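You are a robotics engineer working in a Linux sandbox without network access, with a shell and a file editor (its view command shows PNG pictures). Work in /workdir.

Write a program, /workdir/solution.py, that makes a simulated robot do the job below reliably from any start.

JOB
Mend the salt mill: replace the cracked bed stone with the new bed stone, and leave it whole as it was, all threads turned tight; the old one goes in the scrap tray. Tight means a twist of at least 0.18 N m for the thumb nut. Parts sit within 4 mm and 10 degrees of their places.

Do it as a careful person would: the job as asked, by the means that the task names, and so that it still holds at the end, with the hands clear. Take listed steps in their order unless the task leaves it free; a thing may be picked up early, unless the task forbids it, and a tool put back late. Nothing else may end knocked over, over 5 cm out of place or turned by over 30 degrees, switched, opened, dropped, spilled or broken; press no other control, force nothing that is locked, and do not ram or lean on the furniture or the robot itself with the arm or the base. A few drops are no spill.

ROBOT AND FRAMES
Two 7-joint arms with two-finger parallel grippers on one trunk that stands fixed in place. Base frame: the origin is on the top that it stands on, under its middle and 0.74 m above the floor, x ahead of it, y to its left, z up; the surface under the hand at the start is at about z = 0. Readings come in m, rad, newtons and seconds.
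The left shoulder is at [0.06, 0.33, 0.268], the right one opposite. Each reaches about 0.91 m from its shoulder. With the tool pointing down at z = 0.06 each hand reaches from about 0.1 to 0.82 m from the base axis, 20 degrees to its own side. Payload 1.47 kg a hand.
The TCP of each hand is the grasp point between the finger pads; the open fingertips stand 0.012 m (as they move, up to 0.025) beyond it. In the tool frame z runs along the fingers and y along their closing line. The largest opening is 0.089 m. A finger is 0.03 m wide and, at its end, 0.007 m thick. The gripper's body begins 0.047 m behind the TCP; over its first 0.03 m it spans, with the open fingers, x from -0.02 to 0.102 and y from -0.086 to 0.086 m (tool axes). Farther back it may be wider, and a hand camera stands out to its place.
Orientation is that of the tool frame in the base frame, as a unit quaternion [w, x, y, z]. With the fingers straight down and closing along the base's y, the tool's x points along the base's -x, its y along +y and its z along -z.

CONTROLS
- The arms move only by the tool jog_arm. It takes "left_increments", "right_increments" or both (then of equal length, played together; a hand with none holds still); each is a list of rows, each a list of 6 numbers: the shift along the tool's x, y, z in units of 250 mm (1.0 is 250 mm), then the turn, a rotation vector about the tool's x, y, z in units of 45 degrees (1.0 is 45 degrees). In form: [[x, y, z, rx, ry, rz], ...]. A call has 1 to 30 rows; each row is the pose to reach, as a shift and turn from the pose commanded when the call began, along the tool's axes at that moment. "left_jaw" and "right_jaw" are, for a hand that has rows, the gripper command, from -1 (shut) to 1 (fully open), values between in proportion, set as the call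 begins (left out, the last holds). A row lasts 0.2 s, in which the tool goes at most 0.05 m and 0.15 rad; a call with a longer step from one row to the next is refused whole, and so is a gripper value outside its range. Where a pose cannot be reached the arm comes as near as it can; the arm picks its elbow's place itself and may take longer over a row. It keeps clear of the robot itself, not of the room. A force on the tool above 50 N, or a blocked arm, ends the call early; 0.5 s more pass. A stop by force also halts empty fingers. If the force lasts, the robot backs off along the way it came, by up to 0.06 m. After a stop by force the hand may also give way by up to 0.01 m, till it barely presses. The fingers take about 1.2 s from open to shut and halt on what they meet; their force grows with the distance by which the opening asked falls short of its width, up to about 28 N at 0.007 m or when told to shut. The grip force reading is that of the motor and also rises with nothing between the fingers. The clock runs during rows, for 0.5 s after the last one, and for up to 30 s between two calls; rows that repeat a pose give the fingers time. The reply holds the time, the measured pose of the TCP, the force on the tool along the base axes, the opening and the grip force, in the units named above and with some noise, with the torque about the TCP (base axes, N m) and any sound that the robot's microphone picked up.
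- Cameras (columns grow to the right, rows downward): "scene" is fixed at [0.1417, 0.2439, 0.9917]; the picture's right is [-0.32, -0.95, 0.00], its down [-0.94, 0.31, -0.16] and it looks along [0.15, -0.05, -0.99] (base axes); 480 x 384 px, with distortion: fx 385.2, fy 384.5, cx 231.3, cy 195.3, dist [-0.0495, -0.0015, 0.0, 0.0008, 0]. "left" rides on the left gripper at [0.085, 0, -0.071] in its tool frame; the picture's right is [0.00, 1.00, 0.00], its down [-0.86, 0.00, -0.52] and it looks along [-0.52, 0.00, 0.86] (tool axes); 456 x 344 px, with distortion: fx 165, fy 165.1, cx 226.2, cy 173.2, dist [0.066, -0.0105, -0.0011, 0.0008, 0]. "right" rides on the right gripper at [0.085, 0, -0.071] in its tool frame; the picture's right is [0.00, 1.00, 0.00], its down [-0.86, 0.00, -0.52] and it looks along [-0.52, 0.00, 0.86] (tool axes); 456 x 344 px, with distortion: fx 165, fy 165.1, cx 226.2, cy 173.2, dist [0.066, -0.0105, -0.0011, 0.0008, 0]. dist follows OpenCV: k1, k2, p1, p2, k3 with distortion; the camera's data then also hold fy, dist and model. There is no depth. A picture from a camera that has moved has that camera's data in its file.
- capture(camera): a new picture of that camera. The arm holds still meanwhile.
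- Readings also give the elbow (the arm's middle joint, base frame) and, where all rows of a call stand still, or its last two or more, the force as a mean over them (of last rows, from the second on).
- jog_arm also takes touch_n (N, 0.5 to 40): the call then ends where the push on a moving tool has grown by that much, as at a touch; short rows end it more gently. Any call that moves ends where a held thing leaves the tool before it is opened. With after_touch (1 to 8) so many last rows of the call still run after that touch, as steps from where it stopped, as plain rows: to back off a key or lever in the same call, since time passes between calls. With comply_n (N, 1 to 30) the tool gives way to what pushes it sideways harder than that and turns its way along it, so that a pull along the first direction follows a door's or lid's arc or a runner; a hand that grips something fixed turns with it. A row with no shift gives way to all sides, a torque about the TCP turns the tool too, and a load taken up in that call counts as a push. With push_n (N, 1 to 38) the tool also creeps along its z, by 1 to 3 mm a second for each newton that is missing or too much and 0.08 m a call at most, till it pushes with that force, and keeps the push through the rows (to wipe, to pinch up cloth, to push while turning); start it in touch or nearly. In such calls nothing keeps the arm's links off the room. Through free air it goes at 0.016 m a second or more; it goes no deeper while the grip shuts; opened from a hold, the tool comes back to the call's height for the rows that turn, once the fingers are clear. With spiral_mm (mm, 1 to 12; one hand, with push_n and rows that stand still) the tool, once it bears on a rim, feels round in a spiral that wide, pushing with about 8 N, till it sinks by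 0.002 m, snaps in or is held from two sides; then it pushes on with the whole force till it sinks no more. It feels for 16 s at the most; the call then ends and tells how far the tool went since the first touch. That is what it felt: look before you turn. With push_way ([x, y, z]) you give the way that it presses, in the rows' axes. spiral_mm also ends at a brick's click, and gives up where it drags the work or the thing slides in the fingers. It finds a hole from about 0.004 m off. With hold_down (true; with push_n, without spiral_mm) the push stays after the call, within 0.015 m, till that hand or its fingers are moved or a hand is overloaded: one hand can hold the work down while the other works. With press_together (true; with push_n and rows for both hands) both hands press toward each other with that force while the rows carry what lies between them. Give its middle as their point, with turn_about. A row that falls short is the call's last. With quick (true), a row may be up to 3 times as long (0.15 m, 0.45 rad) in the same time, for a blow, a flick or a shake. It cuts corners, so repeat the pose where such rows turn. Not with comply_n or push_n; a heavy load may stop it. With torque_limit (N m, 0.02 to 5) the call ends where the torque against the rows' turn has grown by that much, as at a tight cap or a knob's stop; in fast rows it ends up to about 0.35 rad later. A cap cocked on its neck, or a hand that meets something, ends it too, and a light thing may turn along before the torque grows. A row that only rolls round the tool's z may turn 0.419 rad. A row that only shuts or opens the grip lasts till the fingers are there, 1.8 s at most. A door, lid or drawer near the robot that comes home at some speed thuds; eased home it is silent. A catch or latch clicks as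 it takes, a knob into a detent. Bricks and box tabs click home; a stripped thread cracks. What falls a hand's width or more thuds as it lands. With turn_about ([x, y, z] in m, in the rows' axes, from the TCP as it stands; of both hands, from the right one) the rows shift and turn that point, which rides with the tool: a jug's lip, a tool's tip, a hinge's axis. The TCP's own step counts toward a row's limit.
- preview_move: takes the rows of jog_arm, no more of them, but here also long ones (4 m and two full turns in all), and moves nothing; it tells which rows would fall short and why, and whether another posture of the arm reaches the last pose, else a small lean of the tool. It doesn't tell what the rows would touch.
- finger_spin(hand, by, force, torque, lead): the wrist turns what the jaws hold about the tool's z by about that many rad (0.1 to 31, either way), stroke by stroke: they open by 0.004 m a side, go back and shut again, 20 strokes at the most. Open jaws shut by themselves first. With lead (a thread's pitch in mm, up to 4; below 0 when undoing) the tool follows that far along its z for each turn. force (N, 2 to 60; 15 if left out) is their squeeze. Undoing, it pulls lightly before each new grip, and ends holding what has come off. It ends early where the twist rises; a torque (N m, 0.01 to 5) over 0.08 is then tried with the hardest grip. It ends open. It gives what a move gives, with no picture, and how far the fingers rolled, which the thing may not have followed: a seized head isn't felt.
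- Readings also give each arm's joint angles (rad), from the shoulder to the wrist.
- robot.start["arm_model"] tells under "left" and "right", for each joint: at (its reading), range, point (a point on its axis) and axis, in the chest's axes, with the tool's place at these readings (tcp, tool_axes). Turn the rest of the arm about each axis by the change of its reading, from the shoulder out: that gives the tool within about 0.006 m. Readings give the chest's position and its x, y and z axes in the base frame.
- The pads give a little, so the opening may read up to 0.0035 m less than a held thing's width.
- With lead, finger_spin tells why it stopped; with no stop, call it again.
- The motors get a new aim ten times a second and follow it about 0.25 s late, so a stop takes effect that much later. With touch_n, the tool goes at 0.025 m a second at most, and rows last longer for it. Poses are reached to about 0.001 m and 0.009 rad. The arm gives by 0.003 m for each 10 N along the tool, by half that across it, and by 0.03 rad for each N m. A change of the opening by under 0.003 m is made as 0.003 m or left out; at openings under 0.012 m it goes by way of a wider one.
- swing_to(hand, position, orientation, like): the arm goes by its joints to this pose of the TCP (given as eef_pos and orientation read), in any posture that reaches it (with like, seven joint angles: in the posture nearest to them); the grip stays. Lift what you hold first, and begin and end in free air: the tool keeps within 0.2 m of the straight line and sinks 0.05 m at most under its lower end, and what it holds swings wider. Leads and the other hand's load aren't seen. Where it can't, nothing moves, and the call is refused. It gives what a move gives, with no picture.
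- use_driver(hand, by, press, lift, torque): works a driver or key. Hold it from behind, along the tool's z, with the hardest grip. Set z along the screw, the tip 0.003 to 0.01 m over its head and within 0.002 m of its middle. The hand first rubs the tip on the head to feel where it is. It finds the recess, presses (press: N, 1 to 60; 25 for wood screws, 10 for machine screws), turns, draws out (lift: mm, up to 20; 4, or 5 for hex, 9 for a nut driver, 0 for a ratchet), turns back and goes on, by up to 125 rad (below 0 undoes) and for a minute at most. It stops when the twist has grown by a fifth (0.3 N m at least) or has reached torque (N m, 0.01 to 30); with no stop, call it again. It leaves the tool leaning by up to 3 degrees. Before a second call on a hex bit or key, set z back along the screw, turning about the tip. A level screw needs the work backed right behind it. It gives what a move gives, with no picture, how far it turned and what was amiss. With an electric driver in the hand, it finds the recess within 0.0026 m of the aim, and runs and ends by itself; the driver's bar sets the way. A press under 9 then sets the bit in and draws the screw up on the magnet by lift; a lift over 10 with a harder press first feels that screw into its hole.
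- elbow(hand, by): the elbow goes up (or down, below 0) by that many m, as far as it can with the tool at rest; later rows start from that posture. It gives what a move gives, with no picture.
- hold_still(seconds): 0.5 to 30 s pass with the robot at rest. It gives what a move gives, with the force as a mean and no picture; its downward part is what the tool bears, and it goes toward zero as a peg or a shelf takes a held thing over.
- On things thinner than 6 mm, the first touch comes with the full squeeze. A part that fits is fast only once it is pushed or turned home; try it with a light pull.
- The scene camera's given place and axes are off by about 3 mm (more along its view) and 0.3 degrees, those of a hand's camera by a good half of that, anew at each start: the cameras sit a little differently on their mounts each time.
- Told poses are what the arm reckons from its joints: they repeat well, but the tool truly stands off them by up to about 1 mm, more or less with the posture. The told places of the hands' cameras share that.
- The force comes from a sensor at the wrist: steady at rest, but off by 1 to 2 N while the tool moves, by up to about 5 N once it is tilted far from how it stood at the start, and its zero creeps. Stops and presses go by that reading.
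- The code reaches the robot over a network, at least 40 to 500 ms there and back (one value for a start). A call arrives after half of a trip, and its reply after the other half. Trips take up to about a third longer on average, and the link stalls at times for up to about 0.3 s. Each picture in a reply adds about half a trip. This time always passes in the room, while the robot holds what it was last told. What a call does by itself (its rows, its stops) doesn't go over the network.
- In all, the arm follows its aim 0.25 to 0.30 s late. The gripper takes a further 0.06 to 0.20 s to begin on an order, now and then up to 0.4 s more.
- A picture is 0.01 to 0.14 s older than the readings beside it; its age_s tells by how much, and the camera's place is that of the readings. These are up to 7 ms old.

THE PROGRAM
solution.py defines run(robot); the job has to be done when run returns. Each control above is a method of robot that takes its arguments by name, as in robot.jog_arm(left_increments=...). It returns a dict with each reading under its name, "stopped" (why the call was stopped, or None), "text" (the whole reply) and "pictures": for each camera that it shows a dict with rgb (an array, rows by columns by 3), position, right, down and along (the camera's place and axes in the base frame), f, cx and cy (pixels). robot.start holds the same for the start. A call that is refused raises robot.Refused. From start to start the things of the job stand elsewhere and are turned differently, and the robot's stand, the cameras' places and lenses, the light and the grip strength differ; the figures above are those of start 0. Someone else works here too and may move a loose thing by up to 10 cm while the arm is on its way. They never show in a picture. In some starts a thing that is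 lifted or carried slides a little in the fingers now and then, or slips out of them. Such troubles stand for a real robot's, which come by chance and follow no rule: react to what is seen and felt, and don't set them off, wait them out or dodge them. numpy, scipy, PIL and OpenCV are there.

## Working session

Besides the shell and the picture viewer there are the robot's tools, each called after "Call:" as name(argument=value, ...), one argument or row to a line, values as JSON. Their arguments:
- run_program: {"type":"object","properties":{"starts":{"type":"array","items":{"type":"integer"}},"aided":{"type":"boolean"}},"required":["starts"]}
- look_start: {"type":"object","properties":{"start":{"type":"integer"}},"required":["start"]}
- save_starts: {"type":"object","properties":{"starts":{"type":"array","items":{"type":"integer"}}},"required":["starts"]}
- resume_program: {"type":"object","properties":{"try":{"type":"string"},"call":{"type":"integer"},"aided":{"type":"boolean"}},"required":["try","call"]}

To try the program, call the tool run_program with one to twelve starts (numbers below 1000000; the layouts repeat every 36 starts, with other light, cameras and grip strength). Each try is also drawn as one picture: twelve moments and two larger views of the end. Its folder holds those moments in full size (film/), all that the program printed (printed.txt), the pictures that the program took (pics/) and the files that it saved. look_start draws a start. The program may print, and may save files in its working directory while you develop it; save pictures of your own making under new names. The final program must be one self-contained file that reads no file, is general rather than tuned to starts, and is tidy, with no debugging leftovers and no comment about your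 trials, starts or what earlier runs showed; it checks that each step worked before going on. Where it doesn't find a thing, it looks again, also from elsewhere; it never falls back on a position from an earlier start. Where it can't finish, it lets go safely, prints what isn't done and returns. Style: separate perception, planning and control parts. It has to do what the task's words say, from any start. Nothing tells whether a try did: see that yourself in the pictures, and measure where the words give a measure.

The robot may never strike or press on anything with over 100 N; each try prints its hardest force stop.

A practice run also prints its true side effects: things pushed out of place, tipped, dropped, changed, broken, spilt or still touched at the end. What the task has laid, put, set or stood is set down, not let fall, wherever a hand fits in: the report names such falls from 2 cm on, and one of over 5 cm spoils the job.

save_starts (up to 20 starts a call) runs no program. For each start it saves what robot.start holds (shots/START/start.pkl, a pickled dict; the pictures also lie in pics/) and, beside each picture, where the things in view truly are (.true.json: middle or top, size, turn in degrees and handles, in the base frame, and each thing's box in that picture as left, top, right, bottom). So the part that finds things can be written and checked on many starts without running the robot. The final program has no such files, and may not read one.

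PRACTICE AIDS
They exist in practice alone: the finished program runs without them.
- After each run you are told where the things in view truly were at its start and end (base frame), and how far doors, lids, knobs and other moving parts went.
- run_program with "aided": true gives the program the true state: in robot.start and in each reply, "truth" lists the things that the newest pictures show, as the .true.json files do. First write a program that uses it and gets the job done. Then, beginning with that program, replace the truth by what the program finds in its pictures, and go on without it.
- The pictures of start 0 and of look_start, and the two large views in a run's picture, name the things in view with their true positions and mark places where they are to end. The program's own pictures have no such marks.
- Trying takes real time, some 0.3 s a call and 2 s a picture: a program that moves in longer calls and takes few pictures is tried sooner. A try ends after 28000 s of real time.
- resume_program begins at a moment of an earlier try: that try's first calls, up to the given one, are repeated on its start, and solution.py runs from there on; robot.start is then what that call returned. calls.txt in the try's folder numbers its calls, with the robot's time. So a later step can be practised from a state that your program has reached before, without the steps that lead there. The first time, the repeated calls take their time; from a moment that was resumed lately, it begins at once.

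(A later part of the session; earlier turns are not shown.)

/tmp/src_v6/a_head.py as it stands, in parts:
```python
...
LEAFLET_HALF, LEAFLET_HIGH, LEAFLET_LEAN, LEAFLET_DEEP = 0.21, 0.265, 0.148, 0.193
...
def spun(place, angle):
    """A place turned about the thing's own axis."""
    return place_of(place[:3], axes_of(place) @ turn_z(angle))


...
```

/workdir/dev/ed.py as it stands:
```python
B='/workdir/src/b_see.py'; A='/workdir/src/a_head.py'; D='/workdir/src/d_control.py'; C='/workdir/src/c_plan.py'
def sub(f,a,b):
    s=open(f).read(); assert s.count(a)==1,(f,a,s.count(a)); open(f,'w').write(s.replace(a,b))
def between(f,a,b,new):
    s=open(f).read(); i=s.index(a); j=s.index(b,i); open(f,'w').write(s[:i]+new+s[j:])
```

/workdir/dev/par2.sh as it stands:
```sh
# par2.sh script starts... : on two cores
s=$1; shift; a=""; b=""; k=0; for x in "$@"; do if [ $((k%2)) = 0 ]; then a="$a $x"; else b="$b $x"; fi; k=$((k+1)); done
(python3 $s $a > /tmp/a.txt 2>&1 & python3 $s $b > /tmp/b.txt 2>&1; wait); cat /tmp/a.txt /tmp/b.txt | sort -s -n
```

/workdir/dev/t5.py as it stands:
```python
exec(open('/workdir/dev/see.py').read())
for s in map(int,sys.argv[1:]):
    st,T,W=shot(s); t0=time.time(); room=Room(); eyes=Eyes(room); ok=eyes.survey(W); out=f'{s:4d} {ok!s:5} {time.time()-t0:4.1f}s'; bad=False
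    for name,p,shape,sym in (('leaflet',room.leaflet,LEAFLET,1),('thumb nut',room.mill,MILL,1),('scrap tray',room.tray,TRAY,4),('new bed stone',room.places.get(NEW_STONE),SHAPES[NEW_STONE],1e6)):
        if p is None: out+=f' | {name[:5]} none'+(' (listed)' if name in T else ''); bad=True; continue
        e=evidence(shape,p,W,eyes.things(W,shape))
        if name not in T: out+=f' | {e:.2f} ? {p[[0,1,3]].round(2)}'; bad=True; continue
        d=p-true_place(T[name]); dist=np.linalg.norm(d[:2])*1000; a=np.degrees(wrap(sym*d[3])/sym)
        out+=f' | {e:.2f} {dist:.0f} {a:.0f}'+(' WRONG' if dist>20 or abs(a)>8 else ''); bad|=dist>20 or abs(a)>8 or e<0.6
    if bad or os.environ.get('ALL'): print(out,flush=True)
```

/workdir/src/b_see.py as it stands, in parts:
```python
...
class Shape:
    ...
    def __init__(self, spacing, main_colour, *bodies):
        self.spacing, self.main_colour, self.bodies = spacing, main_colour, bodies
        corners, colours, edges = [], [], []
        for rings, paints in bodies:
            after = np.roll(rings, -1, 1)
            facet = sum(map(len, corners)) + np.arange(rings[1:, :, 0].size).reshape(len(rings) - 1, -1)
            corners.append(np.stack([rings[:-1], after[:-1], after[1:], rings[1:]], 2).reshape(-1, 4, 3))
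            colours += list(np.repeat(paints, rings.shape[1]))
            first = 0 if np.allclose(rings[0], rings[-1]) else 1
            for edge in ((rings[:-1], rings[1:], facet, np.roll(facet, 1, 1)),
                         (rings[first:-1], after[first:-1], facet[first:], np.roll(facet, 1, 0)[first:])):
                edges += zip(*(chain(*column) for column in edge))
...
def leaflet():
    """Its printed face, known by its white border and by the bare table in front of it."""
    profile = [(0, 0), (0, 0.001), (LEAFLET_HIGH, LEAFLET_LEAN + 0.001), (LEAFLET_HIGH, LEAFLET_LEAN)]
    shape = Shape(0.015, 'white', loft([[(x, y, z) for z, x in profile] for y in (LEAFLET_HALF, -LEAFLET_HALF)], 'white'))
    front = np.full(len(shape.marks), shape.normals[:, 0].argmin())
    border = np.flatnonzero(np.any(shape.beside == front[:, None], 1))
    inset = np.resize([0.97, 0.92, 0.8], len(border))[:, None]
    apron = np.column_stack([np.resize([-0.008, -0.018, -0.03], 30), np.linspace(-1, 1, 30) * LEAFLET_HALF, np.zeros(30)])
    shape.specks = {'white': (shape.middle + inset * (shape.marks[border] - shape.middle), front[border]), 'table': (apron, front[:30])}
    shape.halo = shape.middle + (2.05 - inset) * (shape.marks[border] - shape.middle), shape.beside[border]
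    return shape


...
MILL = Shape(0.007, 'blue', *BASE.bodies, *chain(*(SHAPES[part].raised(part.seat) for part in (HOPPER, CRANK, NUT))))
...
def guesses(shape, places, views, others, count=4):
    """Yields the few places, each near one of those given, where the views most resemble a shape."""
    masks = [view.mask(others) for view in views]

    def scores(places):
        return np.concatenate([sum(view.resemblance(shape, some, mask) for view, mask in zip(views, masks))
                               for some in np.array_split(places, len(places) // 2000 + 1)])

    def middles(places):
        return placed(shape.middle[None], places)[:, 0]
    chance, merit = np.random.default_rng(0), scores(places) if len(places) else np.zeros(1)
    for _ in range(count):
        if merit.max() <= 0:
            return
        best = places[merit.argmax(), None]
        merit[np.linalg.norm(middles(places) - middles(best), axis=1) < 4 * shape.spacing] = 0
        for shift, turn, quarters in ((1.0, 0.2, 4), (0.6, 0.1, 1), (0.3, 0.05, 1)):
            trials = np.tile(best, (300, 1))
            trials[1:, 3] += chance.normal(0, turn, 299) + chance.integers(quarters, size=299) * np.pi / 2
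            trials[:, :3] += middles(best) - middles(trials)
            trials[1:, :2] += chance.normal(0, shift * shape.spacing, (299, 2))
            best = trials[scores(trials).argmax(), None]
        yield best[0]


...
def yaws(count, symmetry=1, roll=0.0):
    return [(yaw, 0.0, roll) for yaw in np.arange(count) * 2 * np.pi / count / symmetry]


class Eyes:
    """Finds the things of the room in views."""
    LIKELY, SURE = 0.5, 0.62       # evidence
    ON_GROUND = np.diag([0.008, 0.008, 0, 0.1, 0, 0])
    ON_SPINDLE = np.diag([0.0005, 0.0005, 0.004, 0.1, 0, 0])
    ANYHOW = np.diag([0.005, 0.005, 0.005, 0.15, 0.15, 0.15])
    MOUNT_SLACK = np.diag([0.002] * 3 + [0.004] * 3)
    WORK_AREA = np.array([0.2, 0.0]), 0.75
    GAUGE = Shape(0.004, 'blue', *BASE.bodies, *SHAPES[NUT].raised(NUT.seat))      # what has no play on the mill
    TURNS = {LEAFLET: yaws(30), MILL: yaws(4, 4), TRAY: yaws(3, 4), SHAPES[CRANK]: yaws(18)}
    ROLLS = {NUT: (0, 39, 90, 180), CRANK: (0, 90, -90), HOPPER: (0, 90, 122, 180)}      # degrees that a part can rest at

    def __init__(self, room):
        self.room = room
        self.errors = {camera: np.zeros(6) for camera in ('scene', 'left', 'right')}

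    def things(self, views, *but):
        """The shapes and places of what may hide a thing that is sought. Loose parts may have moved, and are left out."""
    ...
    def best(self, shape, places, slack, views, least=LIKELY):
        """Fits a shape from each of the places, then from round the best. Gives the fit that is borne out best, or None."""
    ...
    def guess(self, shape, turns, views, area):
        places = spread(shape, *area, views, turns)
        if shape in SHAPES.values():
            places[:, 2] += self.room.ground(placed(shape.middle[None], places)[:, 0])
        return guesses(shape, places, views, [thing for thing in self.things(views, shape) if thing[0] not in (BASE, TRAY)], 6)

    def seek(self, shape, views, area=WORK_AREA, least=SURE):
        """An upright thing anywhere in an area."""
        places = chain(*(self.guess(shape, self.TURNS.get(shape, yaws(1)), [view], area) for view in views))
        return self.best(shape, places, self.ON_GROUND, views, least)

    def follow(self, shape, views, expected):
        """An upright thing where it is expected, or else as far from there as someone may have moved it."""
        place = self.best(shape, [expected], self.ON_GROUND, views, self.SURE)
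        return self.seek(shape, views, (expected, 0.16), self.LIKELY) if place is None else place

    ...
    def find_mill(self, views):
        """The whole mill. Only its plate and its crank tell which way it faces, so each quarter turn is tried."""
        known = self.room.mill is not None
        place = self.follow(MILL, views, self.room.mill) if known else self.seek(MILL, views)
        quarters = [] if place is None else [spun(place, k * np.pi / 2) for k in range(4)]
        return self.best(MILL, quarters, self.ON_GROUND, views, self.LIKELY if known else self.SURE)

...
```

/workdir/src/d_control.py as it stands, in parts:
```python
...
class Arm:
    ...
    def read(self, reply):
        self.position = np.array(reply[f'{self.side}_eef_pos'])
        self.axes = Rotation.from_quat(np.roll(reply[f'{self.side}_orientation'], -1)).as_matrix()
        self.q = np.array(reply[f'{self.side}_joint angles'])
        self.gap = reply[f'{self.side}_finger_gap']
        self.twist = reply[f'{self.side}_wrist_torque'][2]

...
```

View /workdir/dev/v.png

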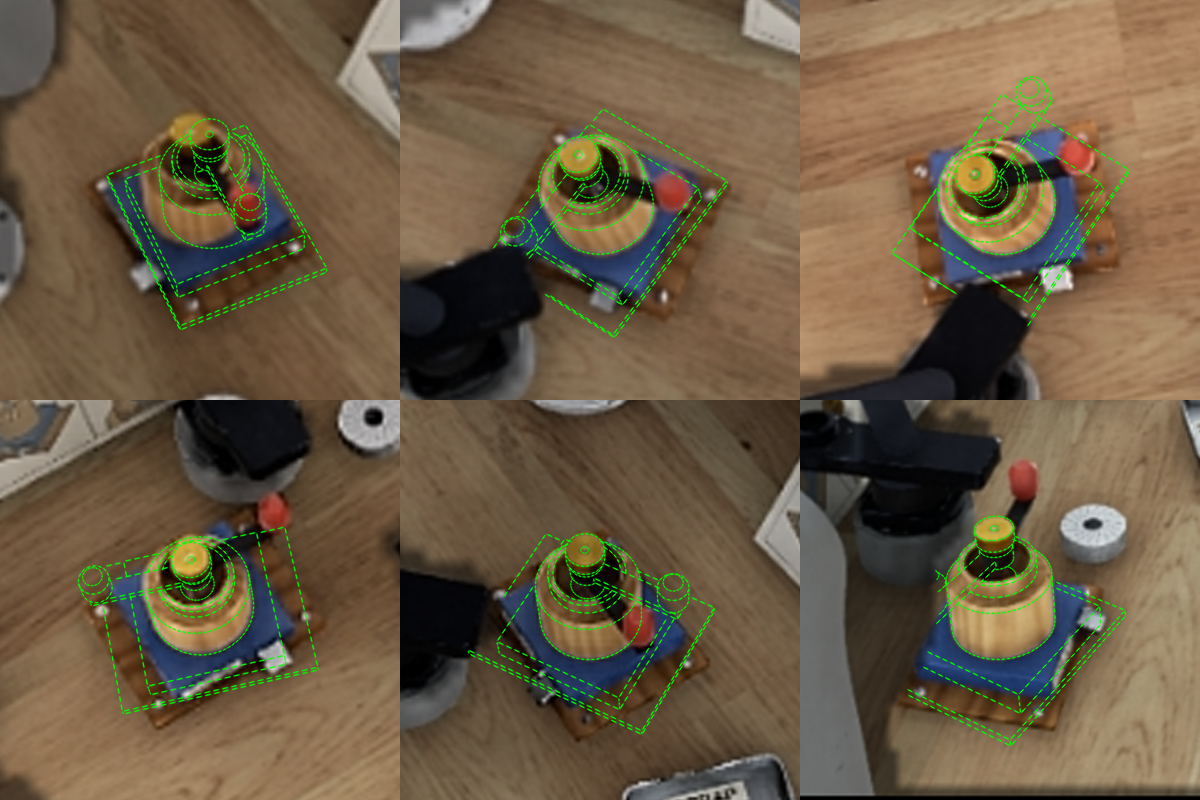

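```bash
cd /workdir; export OMP_NUM_THREADS=1 OPENBLAS_NUM_THREADS=1; python3 - <<'E'
exec(open('dev/ed.py').read())
sub(B,"""        self.spacing, self.main_colour, self.bodies = spacing, main_colour, bodies
""","""        self.spacing, self.main_colour, self.bodies = spacing, main_colour, bodies
        self.berth = 4 * spacing   # guesses at its place that lie nearer together count as one
""")
sub(B,"< 4 * shape.spacing] = 0","< shape.berth] = 0")
sub(B,"""    shape.halo = shape.middle + (2.05""","""    shape.berth = LEAFLET_HALF
    shape.halo = shape.middle + (2.05""")
sub(B,"MILL: yaws(4, 4)","MILL: yaws(20)")
sub(B,'''"""The whole mill. Only its plate and its crank tell which way it faces, so each quarter turn is tried."""''','''"""The whole mill. Only its plate and its crank tell which way it faces, so turns all round are tried."""''')
sub(B,"""        place = self.follow(MILL, views, self.room.mill) if known else self.seek(MILL, views)
        quarters = [] if place is None else [spun(place, k * np.pi / 2) for k in range(4)]
        return self.best(MILL, quarters,""","""        place = self.follow(MILL, views, self.room.mill) if known else self.seek(MILL, views, least=self.LIKELY)
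        places = [] if place is None else [spun(place, k * np.pi / 8) for k in range(16)]
        return self.best(MILL, places,""")
E
timeout 570 sh dev/par2.sh dev/t5.py $(ls shots | sort -n) | cut -c1-150
```

```text
   0 False 11.2s | leafl none (listed) | 0.75 2 -2 | 0.73 3 1 | 0.87 3 -0
   1 True   9.2s | 0.69 ? [-0.06  0.13  3.14] | 0.74 12 1 | 0.68 0 0 | 0.75 3 0
   4 False 11.6s | 0.80 1 -0 | 0.72 2 0 | scrap none (listed) | 0.73 2 -0
   5 False 10.9s | 0.70 4 0 | 0.69 4 1 | 0.66 10 -2 | new b none (listed)
   8 False  8.5s | 0.89 3 1 | 0.79 2 0 | 0.77 2 -0 | new b none (listed)
  11 False  9.1s | leafl none (listed) | 0.74 7 3 | 0.73 2 -0 | 0.84 7 -0
  12 True  10.3s | 0.84 1 0 | 0.74 2 0 | 0.75 ? [ 0.14 -0.04  0.11] | 0.88 3 -0
  20 False  9.3s | leafl none (listed) | 0.71 3 -0 | 0.73 2 -1 | 0.76 3 -0
  22 False 10.7s | 0.75 6 -2 | 0.71 3 0 | 0.70 3 1 | new b none (listed)
  29 False 12.3s | 0.80 2 1 | 0.73 2 -1 | scrap none (listed) | 0.83 2 0
  31 True   7.6s | 0.91 ? [-0.07  0.01  3.14] | 0.76 2 0 | 0.77 1 0 | 0.80 3 0
  34 True   9.3s | 0.89 2 0 | 0.70 2 -0 | 0.80 ? [0.13 0.13 1.09] | 0.82 2 -0
  36 False  8.8s | 0.78 3 1 | 0.77 0 -0 | 0.74 2 -1 | new b none (listed)
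  37 False  8.6s | leafl none | 0.83 7 -1 | 0.75 3 0 | 0.88 6 0
  41 False 10.1s | 0.75 5 0 | 0.66 3 0 | 0.70 2 0 | new b none (listed)
  42 True   9.6s | 0.82 ? [ 0.51  0.22 -0.11] | 0.72 1 0 | 0.77 ? [ 0.42 -0.15 -0.41] | 0.72 2 -0
  48 True  10.4s | 0.69 8 -0 | 0.64 7 -0 | 0.78 ? [ 0.15 -0.04  4.83] | 0.82 4 -0
  56 False 10.5s | 0.86 2 1 | 0.80 1 0 | scrap none (listed) | 0.87 1 -0
  58 True  10.5s | 0.89 2 -0 | 0.77 1 0 | 0.76 ? [ 0.34 -0.2   3.48] | 0.79 1 -0
  65 False 10.7s | 0.72 9 0 | 0.74 1 -1 | scrap none (listed) | 0.73 3 -0
  67 True   8.2s | 0.76 ? [-0.06 -0.    3.13] | 0.74 4 -0 | 0.75 4 -0 | 0.86 3 0
  70 False 10.5s | 0.82 3 0 | 0.74 3 -0 | scrap none (listed) | 0.76 0 0
  73 True  10.1s | 0.66 ? [-0.07  0.14  3.14] | 0.66 1 0 | 0.68 2 1 | 0.74 0 -0
 103 True   9.4s | 0.92 ? [-0.07  0.    3.14] | 0.83 5 -0 | 0.73 4 -0 | 0.82 5 -0
 139 True   8.6s | 0.78 ? [-0.08  0.01  3.14] | 0.84 15 -0 | 0.69 1 -0 | 0.82 16 0
 175 True   8.4s | 0.95 ? [-0.07  0.01  3.14] | 0.82 3 -0 | 0.72 2 1 | 0.81 3 -0
 207 False 10.4s | leafl none (listed) | 0.77 3 -2 | 0.75 3 2 | 0.78 4 -0
 211 True   8.7s | 0.93 ? [-0.07  0.    3.15] | 0.78 5 0 | 0.67 5 -0 | 0.80 4 -0
 247 True   8.9s | 0.94 ? [-0.07  0.01  3.14] | 0.65 7 -0 | 0.72 2 -0 | 0.82 6 -0
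 283 True   9.8s | 0.95 ? [-0.07 -0.    3.14] | 0.81 5 1 | 0.76 5 0 | 0.81 5 -0
 319 True   8.1s | 0.87 ? [-0.07 -0.    3.14] | 0.84 5 -0 | 0.75 3 -0 | 0.82 3 0
```

Call:
save_starts(
  starts=[217,253,289,325,361,397,214,215,216,218,219,220,221,222,223,224,225,226,227,228],
)

```text
shots/217: start.pkl, pics/000_scene.true.json, pics/000_right.true.json, pics/000_left.true.json
shots/253: start.pkl, pics/000_scene.true.json, pics/000_right.true.json, pics/000_left.true.json
shots/289: start.pkl, pics/000_scene.true.json, pics/000_right.true.json, pics/000_left.true.json
shots/325: start.pkl, pics/000_scene.true.json, pics/000_right.true.json, pics/000_left.true.json
shots/361: start.pkl, pics/000_scene.true.json, pics/000_right.true.json, pics/000_left.true.json
shots/397: start.pkl, pics/000_scene.true.json, pics/000_right.true.json, pics/000_left.true.json
shots/214: start.pkl, pics/000_scene.true.json, pics/000_right.true.json, pics/000_left.true.json
shots/215: start.pkl, pics/000_scene.true.json, pics/000_right.true.json, pics/000_left.true.json
shots/216: start.pkl, pics/000_scene.true.json, pics/000_right.true.json, pics/000_left.true.json
shots/218: start.pkl, pics/000_scene.true.json, pics/000_right.true.json, pics/000_left.true.json
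shots/219: start.pkl, pics/000_scene.true.json, pics/000_right.true.json, pics/000_left.true.json
shots/220: start.pkl, pics/000_scene.true.json, pics/000_right.true.json, pics/000_left.true.json
shots/221: start.pkl, pics/000_scene.true.json, pics/000_right.true.json, pics/000_left.true.json
shots/222: start.pkl, pics/000_scene.true.json, pics/000_right.true.json, pics/000_left.true.json
shots/223: start.pkl, pics/000_scene.true.json, pics/000_right.true.json, pics/000_left.true.json
shots/224: start.pkl, pics/000_scene.true.json, pics/000_right.true.json, pics/000_left.true.json
shots/225: start.pkl, pics/000_scene.true.json, pics/000_right.true.json, pics/000_left.true.json
shots/226: start.pkl, pics/000_scene.true.json, pics/000_right.true.json, pics/000_left.true.json
shots/227: start.pkl, pics/000_scene.true.json, pics/000_right.true.json, pics/000_left.true.json
shots/228: start.pkl, pics/000_scene.true.json, pics/000_right.true.json, pics/000_left.true.json
```

Call:
save_starts(
  starts=[229,230,231,232,233,234,235,236,237,238,239,240,241,242,243,244,245,246,248,249],
)

```text
shots/229: start.pkl, pics/000_scene.true.json, pics/000_right.true.json, pics/000_left.true.json
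shots/230: start.pkl, pics/000_scene.true.json, pics/000_right.true.json, pics/000_left.true.json
shots/231: start.pkl, pics/000_scene.true.json, pics/000_right.true.json, pics/000_left.true.json
shots/232: start.pkl, pics/000_scene.true.json, pics/000_right.true.json, pics/000_left.true.json
shots/233: start.pkl, pics/000_scene.true.json, pics/000_right.true.json, pics/000_left.true.json
shots/234: start.pkl, pics/000_scene.true.json, pics/000_right.true.json, pics/000_left.true.json
shots/235: start.pkl, pics/000_scene.true.json, pics/000_right.true.json, pics/000_left.true.json
shots/236: start.pkl, pics/000_scene.true.json, pics/000_right.true.json, pics/000_left.true.json
shots/237: start.pkl, pics/000_scene.true.json, pics/000_right.true.json, pics/000_left.true.json
shots/238: start.pkl, pics/000_scene.true.json, pics/000_right.true.json, pics/000_left.true.json
shots/239: start.pkl, pics/000_scene.true.json, pics/000_right.true.json, pics/000_left.true.json
shots/240: start.pkl, pics/000_scene.true.json, pics/000_right.true.json, pics/000_left.true.json
shots/241: start.pkl, pics/000_scene.true.json, pics/000_right.true.json, pics/000_left.true.json
shots/242: start.pkl, pics/000_scene.true.json, pics/000_right.true.json, pics/000_left.true.json
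shots/243: start.pkl, pics/000_scene.true.json, pics/000_right.true.json, pics/000_left.true.json
shots/244: start.pkl, pics/000_scene.true.json, pics/000_right.true.json, pics/000_left.true.json
shots/245: start.pkl, pics/000_scene.true.json, pics/000_right.true.json, pics/000_left.true.json
shots/246: start.pkl, pics/000_scene.true.json, pics/000_right.true.json, pics/000_left.true.json
shots/248: start.pkl, pics/000_scene.true.json, pics/000_right.true.json, pics/000_left.true.json
shots/249: start.pkl, pics/000_scene.true.json, pics/000_right.true.json, pics/000_left.true.json
```

```bash
cd /workdir; export OMP_NUM_THREADS=1 OPENBLAS_NUM_THREADS=1; grep -n "berth" src/b_see.py; python3 - <<'E'
exec(open('dev/ed.py').read())
sub(B,"""        \"\"\"An upright thing anywhere in an area.\"\"\"
        places = chain(*(self.guess(shape, self.TURNS.get(shape, yaws(1)), [view], area) for view in views))
""","""        \"\"\"An upright thing anywhere in an area. It is guessed at in all views together, and in each alone.\"\"\"
        groups = dict.fromkeys([tuple(views), *zip(views)])
        places = chain(*(self.guess(shape, self.TURNS.get(shape, yaws(1)), group, area) for group in groups))
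""")
sub(B,"shape.berth = LEAFLET_HALF","shape.berth = 0.12")
E
(sh dev/par2.sh dev/t5.py $(ls shots | sort -n) > /tmp/t5_all.txt 2>&1); cut -c1-150 /tmp/t5_all.txt
```

```text
50:        self.berth = 4 * spacing   # guesses at its place that lie nearer together count as one
122:    shape.berth = LEAFLET_HALF
351:        merit[np.linalg.norm(middles(places) - middles(best), axis=1) < shape.berth] = 0
Still running in the background as job /tmp/bash_jobs.1000/b7319f07c708 (pid 11709).
```

```bash
cat /tmp/bash_jobs.1000/b7319f07c708/rc; cat /tmp/t5_all.txt | head -60; echo ---; wc -l /tmp/a.txt /tmp/b.txt; cd /workdir; ls; wc -l src/*
```

```text
---
   8 /tmp/a.txt
   5 /tmp/b.txt
  13 total
dev
pics
runs
shots
solution.py
src
start0
   152 src/a_head.py
   590 src/b_see.py
   454 src/c_plan.py
   709 src/d_control.py
  1905 totalcat: /tmp/bash_jobs.1000/b7319f07c708/rc: No such file or directory
```

```bash
cd /workdir; cat /tmp/a.txt /tmp/b.txt; cat src/a_head.py; cat dev/par2.sh; cat dev/t5.py
```

```text
   4 False 25.3s | 0.80 1 -0 | 0.72 2 0 | scrap none (listed) | 0.73 2 -0
   8 False 19.8s | 0.89 3 1 | 0.79 2 0 | 0.77 2 -0 | new b none (listed)
  12 True  25.4s | 0.84 1 0 | 0.74 2 0 | 0.75 ? [ 0.14 -0.04  0.11] | 0.88 3 -0
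  22 False 27.6s | 0.75 6 -2 | 0.71 3 0 | 0.70 3 0 | new b none (listed)
  34 True  20.9s | 0.89 2 0 | 0.70 2 -0 | 0.81 ? [0.13 0.13 1.09] | 0.82 2 -0
  36 False 18.2s | 0.78 3 1 | 0.77 0 -0 | 0.74 2 -0 | new b none (listed)
  42 True  20.0s | 0.82 ? [ 0.51  0.22 -0.11] | 0.72 1 0 | 0.77 ? [ 0.42 -0.15 -0.41] | 0.72 2 -0
  48 True  19.2s | 0.74 6 -0 | 0.64 7 -0 | 0.78 ? [ 0.15 -0.04  4.83] | 0.82 4 -0
   1 True  21.3s | 0.69 ? [-0.06  0.13  3.14] | 0.74 12 2 | 0.68 0 0 | 0.75 3 0
   5 False 24.9s | 0.70 4 0 | 0.69 4 1 | 0.66 10 -2 | new b none (listed)
  29 False 29.8s | 0.80 2 1 | 0.73 2 -1 | scrap none (listed) | 0.83 2 0
  31 True  18.6s | 0.91 ? [-0.07  0.01  3.14] | 0.76 2 0 | 0.77 1 0 | 0.80 3 0
  37 False 19.6s | leafl none | 0.83 7 -1 | 0.75 3 0 | 0.88 6 0
"""Mend the salt mill: strip it, scrap the cracked bed stone, fit the new one and rebuild it.

Lengths are in metres and angles in radians, in the robot's base frame.
A *place* is (x, y, z, yaw, pitch, roll): the middle of a thing's underside, and how it is turned.
A *pose* of a hand is (x, y, z, yaw, tilt): its TCP, the bearing that its camera looks along,
and how far it leans away from the camera's side.
"""
from collections import namedtuple
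from contextlib import suppress
from dataclasses import dataclass
from functools import partial
from itertools import chain, islice, product
from operator import itemgetter

import cv2
import numpy as np
from scipy.linalg import block_diag
from scipy.spatial.transform import Rotation

# =============================================================================================
# The things of the job, and geometry that all parts share
# =============================================================================================


@dataclass(frozen=True)
class Part:
    """A loose part of the mill, and how the fingers take it."""
    name: str
    radius: float        # of its round body
    height: float
    seat: float          # height of its underside on the mill
    width: float         # between the pads
    opening: float       # of the fingers on their way to it
    grip_up: float       # TCP over its underside
    grip_ahead: float = 0.0
    tilt: float = 0.0    # bed stones lie too deep for an upright hand: its palm would meet the spindle
    fits: int = 0        # in how many turns it goes on the spindle; 0 for any

    @property
    def hover(self):
        """The TCP's height where ways begin and end: the part clears the spindle, and a stretched arm still reaches."""
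        return min(0.14 + self.grip_up, 0.176)

    @property
    def footprint(self):
        """The radius of table that it takes up round its middle."""
        return 0.05 if self is CRANK else self.radius

    @property
    def barrel(self):
        """The middle and the radius of a round piece that it can be taken by however it lies."""
        if self is CRANK:
            return np.array([KNOB_REACH, 0.0, 0.022]), KNOB_RADIUS
        return np.array([0.0, 0.0, {NUT: 0.0107, HOPPER: 0.024}.get(self, self.height / 2)]), self.radius

    @property
    def balls(self):
        """Balls (x, y, z, radius) in its own frame that stand for it while it is carried."""
        return [(0.0, 0.0, self.radius, self.radius)] + [(KNOB_REACH, 0.0, 0.019, 0.018)] * (self is CRANK)


NUT = Part('thumb nut', 0.014, 0.016, 0.100, 0.0275, 0.046, 0.0270)
CRANK = Part('crank', 0.012, 0.012, 0.088, 0.014, 0.036, 0.0270, grip_ahead=0.031, fits=1)
HOPPER = Part('hopper', 0.0385, 0.061, 0.026, 0.077, 0.0888, 0.048)
RUNNER = Part('runner stone', 0.0275, 0.020, 0.046, 0.055, 0.072, 0.027, fits=4)
OLD_STONE = Part('cracked bed stone', 0.028, 0.020, 0.026, 0.056, 0.072, 0.0343, 0.005, np.radians(35))
NEW_STONE = Part('new bed stone', 0.028, 0.020, 0.026, 0.056, 0.072, 0.0343, 0.005, np.radians(35))

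SPINDLE_TOP = 0.116
THREAD_LENGTH, PITCH = 0.006, 0.001
TIGHT = 0.18               # N m
KNOB_REACH, KNOB_RADIUS, KNOB_TOP = 0.070, 0.011, 0.036     # from the underside of the crank's hub
BASE_HALF, BASE_TOP = 0.052, 0.026
PLATE_HALF, PLATE_TOP = (0.075, 0.060), 0.006
TRAY_HALF, TRAY_RIM, TRAY_FLOOR = 0.060, 0.020, 0.004
LEAFLET_HALF, LEAFLET_HIGH, LEAFLET_LEAN, LEAFLET_DEEP = 0.21, 0.265, 0.148, 0.193
FURROWS = 18               # on a bed stone's top
FULL_OPENING = 0.0888
CLUTTER_TOP = 0.125        # crocks and other things that are no part of the job stay under this height
CELL = 0.006               # of maps of the table
MOST_TILT = 1.22           # of a hand that stands a part on the table
LEVEL = 0.12               # a part that leans by less counts as upright


def wrap(angle):
    return (angle + np.pi) % (2 * np.pi) - np.pi


def turn_z(angle):
    """Rotation matrices about the vertical."""
    c, s = np.cos(angle), np.sin(angle)
    o = np.zeros_like(c)
    return np.stack([c, -s, o, s, c, o, o, o, o + 1], -1).reshape(np.shape(c) + (3, 3))


def axes_of(place):
    return Rotation.from_euler('ZYX', place[..., 3:]).as_matrix()


def place_of(position, axes):
    return np.r_[position, Rotation.from_matrix(axes).as_euler('ZYX')]


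def spun(place, angle):
    """A place turned about the thing's own axis."""
    return place_of(place[:3], axes_of(place) @ turn_z(angle))


def end_for_end(place, length):
    """The place of a thing that is turned over within a length along its axis."""
    axes = axes_of(place)
    return place_of(place[:3] + length * axes[:, 2], axes * [1, -1, -1])


def placed(points, place):
    """Where a thing's own points are when it stands at a place, or at each of many."""
    return points @ np.swapaxes(axes_of(place), -1, -2) + place[..., None, :3]


def lean_of(place):
    """The angle between a thing's own up and the vertical."""
    return np.arccos(np.cos(place[4]) * np.cos(place[5]))


def attitude(pose):
    """The tool's axes, as columns, for hand poses."""
    pose = np.asarray(pose, float)
    c, s = np.cos(pose[..., 4]), np.sin(pose[..., 4])
    o = np.zeros_like(c)
    lean = np.stack([-c, o, -s, o, o + 1, o, s, o, -c], -1).reshape(np.shape(c) + (3, 3))
    return turn_z(pose[..., 3]) @ lean


def pose_of(position, axes):
    """The hand pose for a TCP and the tool's axes."""
    yaw = np.arctan2(-axes[0, 1], axes[1, 1])
    fingers = axes[:, 2] @ turn_z(yaw)
    return np.r_[position, yaw, np.arctan2(-fingers[0], -fingers[2])]


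def at_height(pose, z):
    """A copy of poses or places with another z."""
    moved = np.array(pose, float)
    moved[..., 2] = z
    return moved


def fingertip(gap):
    """How far the fingertips stand beyond the TCP: the fingers swing on links."""
    return np.sqrt(0.055 ** 2 - (gap / 2 - 0.0089) ** 2) - 0.030


# par2.sh script starts... : on two cores
s=$1; shift; a=""; b=""; k=0; for x in "$@"; do if [ $((k%2)) = 0 ]; then a="$a $x"; else b="$b $x"; fi; k=$((k+1)); done
(python3 $s $a > /tmp/a.txt 2>&1 & python3 $s $b > /tmp/b.txt 2>&1; wait); cat /tmp/a.txt /tmp/b.txt | sort -s -n
exec(open('/workdir/dev/see.py').read())
for s in map(int,sys.argv[1:]):
    st,T,W=shot(s); t0=time.time(); room=Room(); eyes=Eyes(room); ok=eyes.survey(W); out=f'{s:4d} {ok!s:5} {time.time()-t0:4.1f}s'; bad=False
    for name,p,shape,sym in (('leaflet',room.leaflet,LEAFLET,1),('thumb nut',room.mill,MILL,1),('scrap tray',room.tray,TRAY,4),('new bed stone',room.places.get(NEW_STONE),SHAPES[NEW_STONE],1e6)):
        if p is None: out+=f' | {name[:5]} none'+(' (listed)' if name in T else ''); bad=True; continue
        e=evidence(shape,p,W,eyes.things(W,shape))
        if name not in T: out+=f' | {e:.2f} ? {p[[0,1,3]].round(2)}'; bad=True; continue
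        d=p-true_place(T[name]); dist=np.linalg.norm(d[:2])*1000; a=np.degrees(wrap(sym*d[3])/sym)
        out+=f' | {e:.2f} {dist:.0f} {a:.0f}'+(' WRONG' if dist>20 or abs(a)>8 else ''); bad|=dist>20 or abs(a)>8 or e<0.6
    if bad or os.environ.get('ALL'): print(out,flush=True)
```

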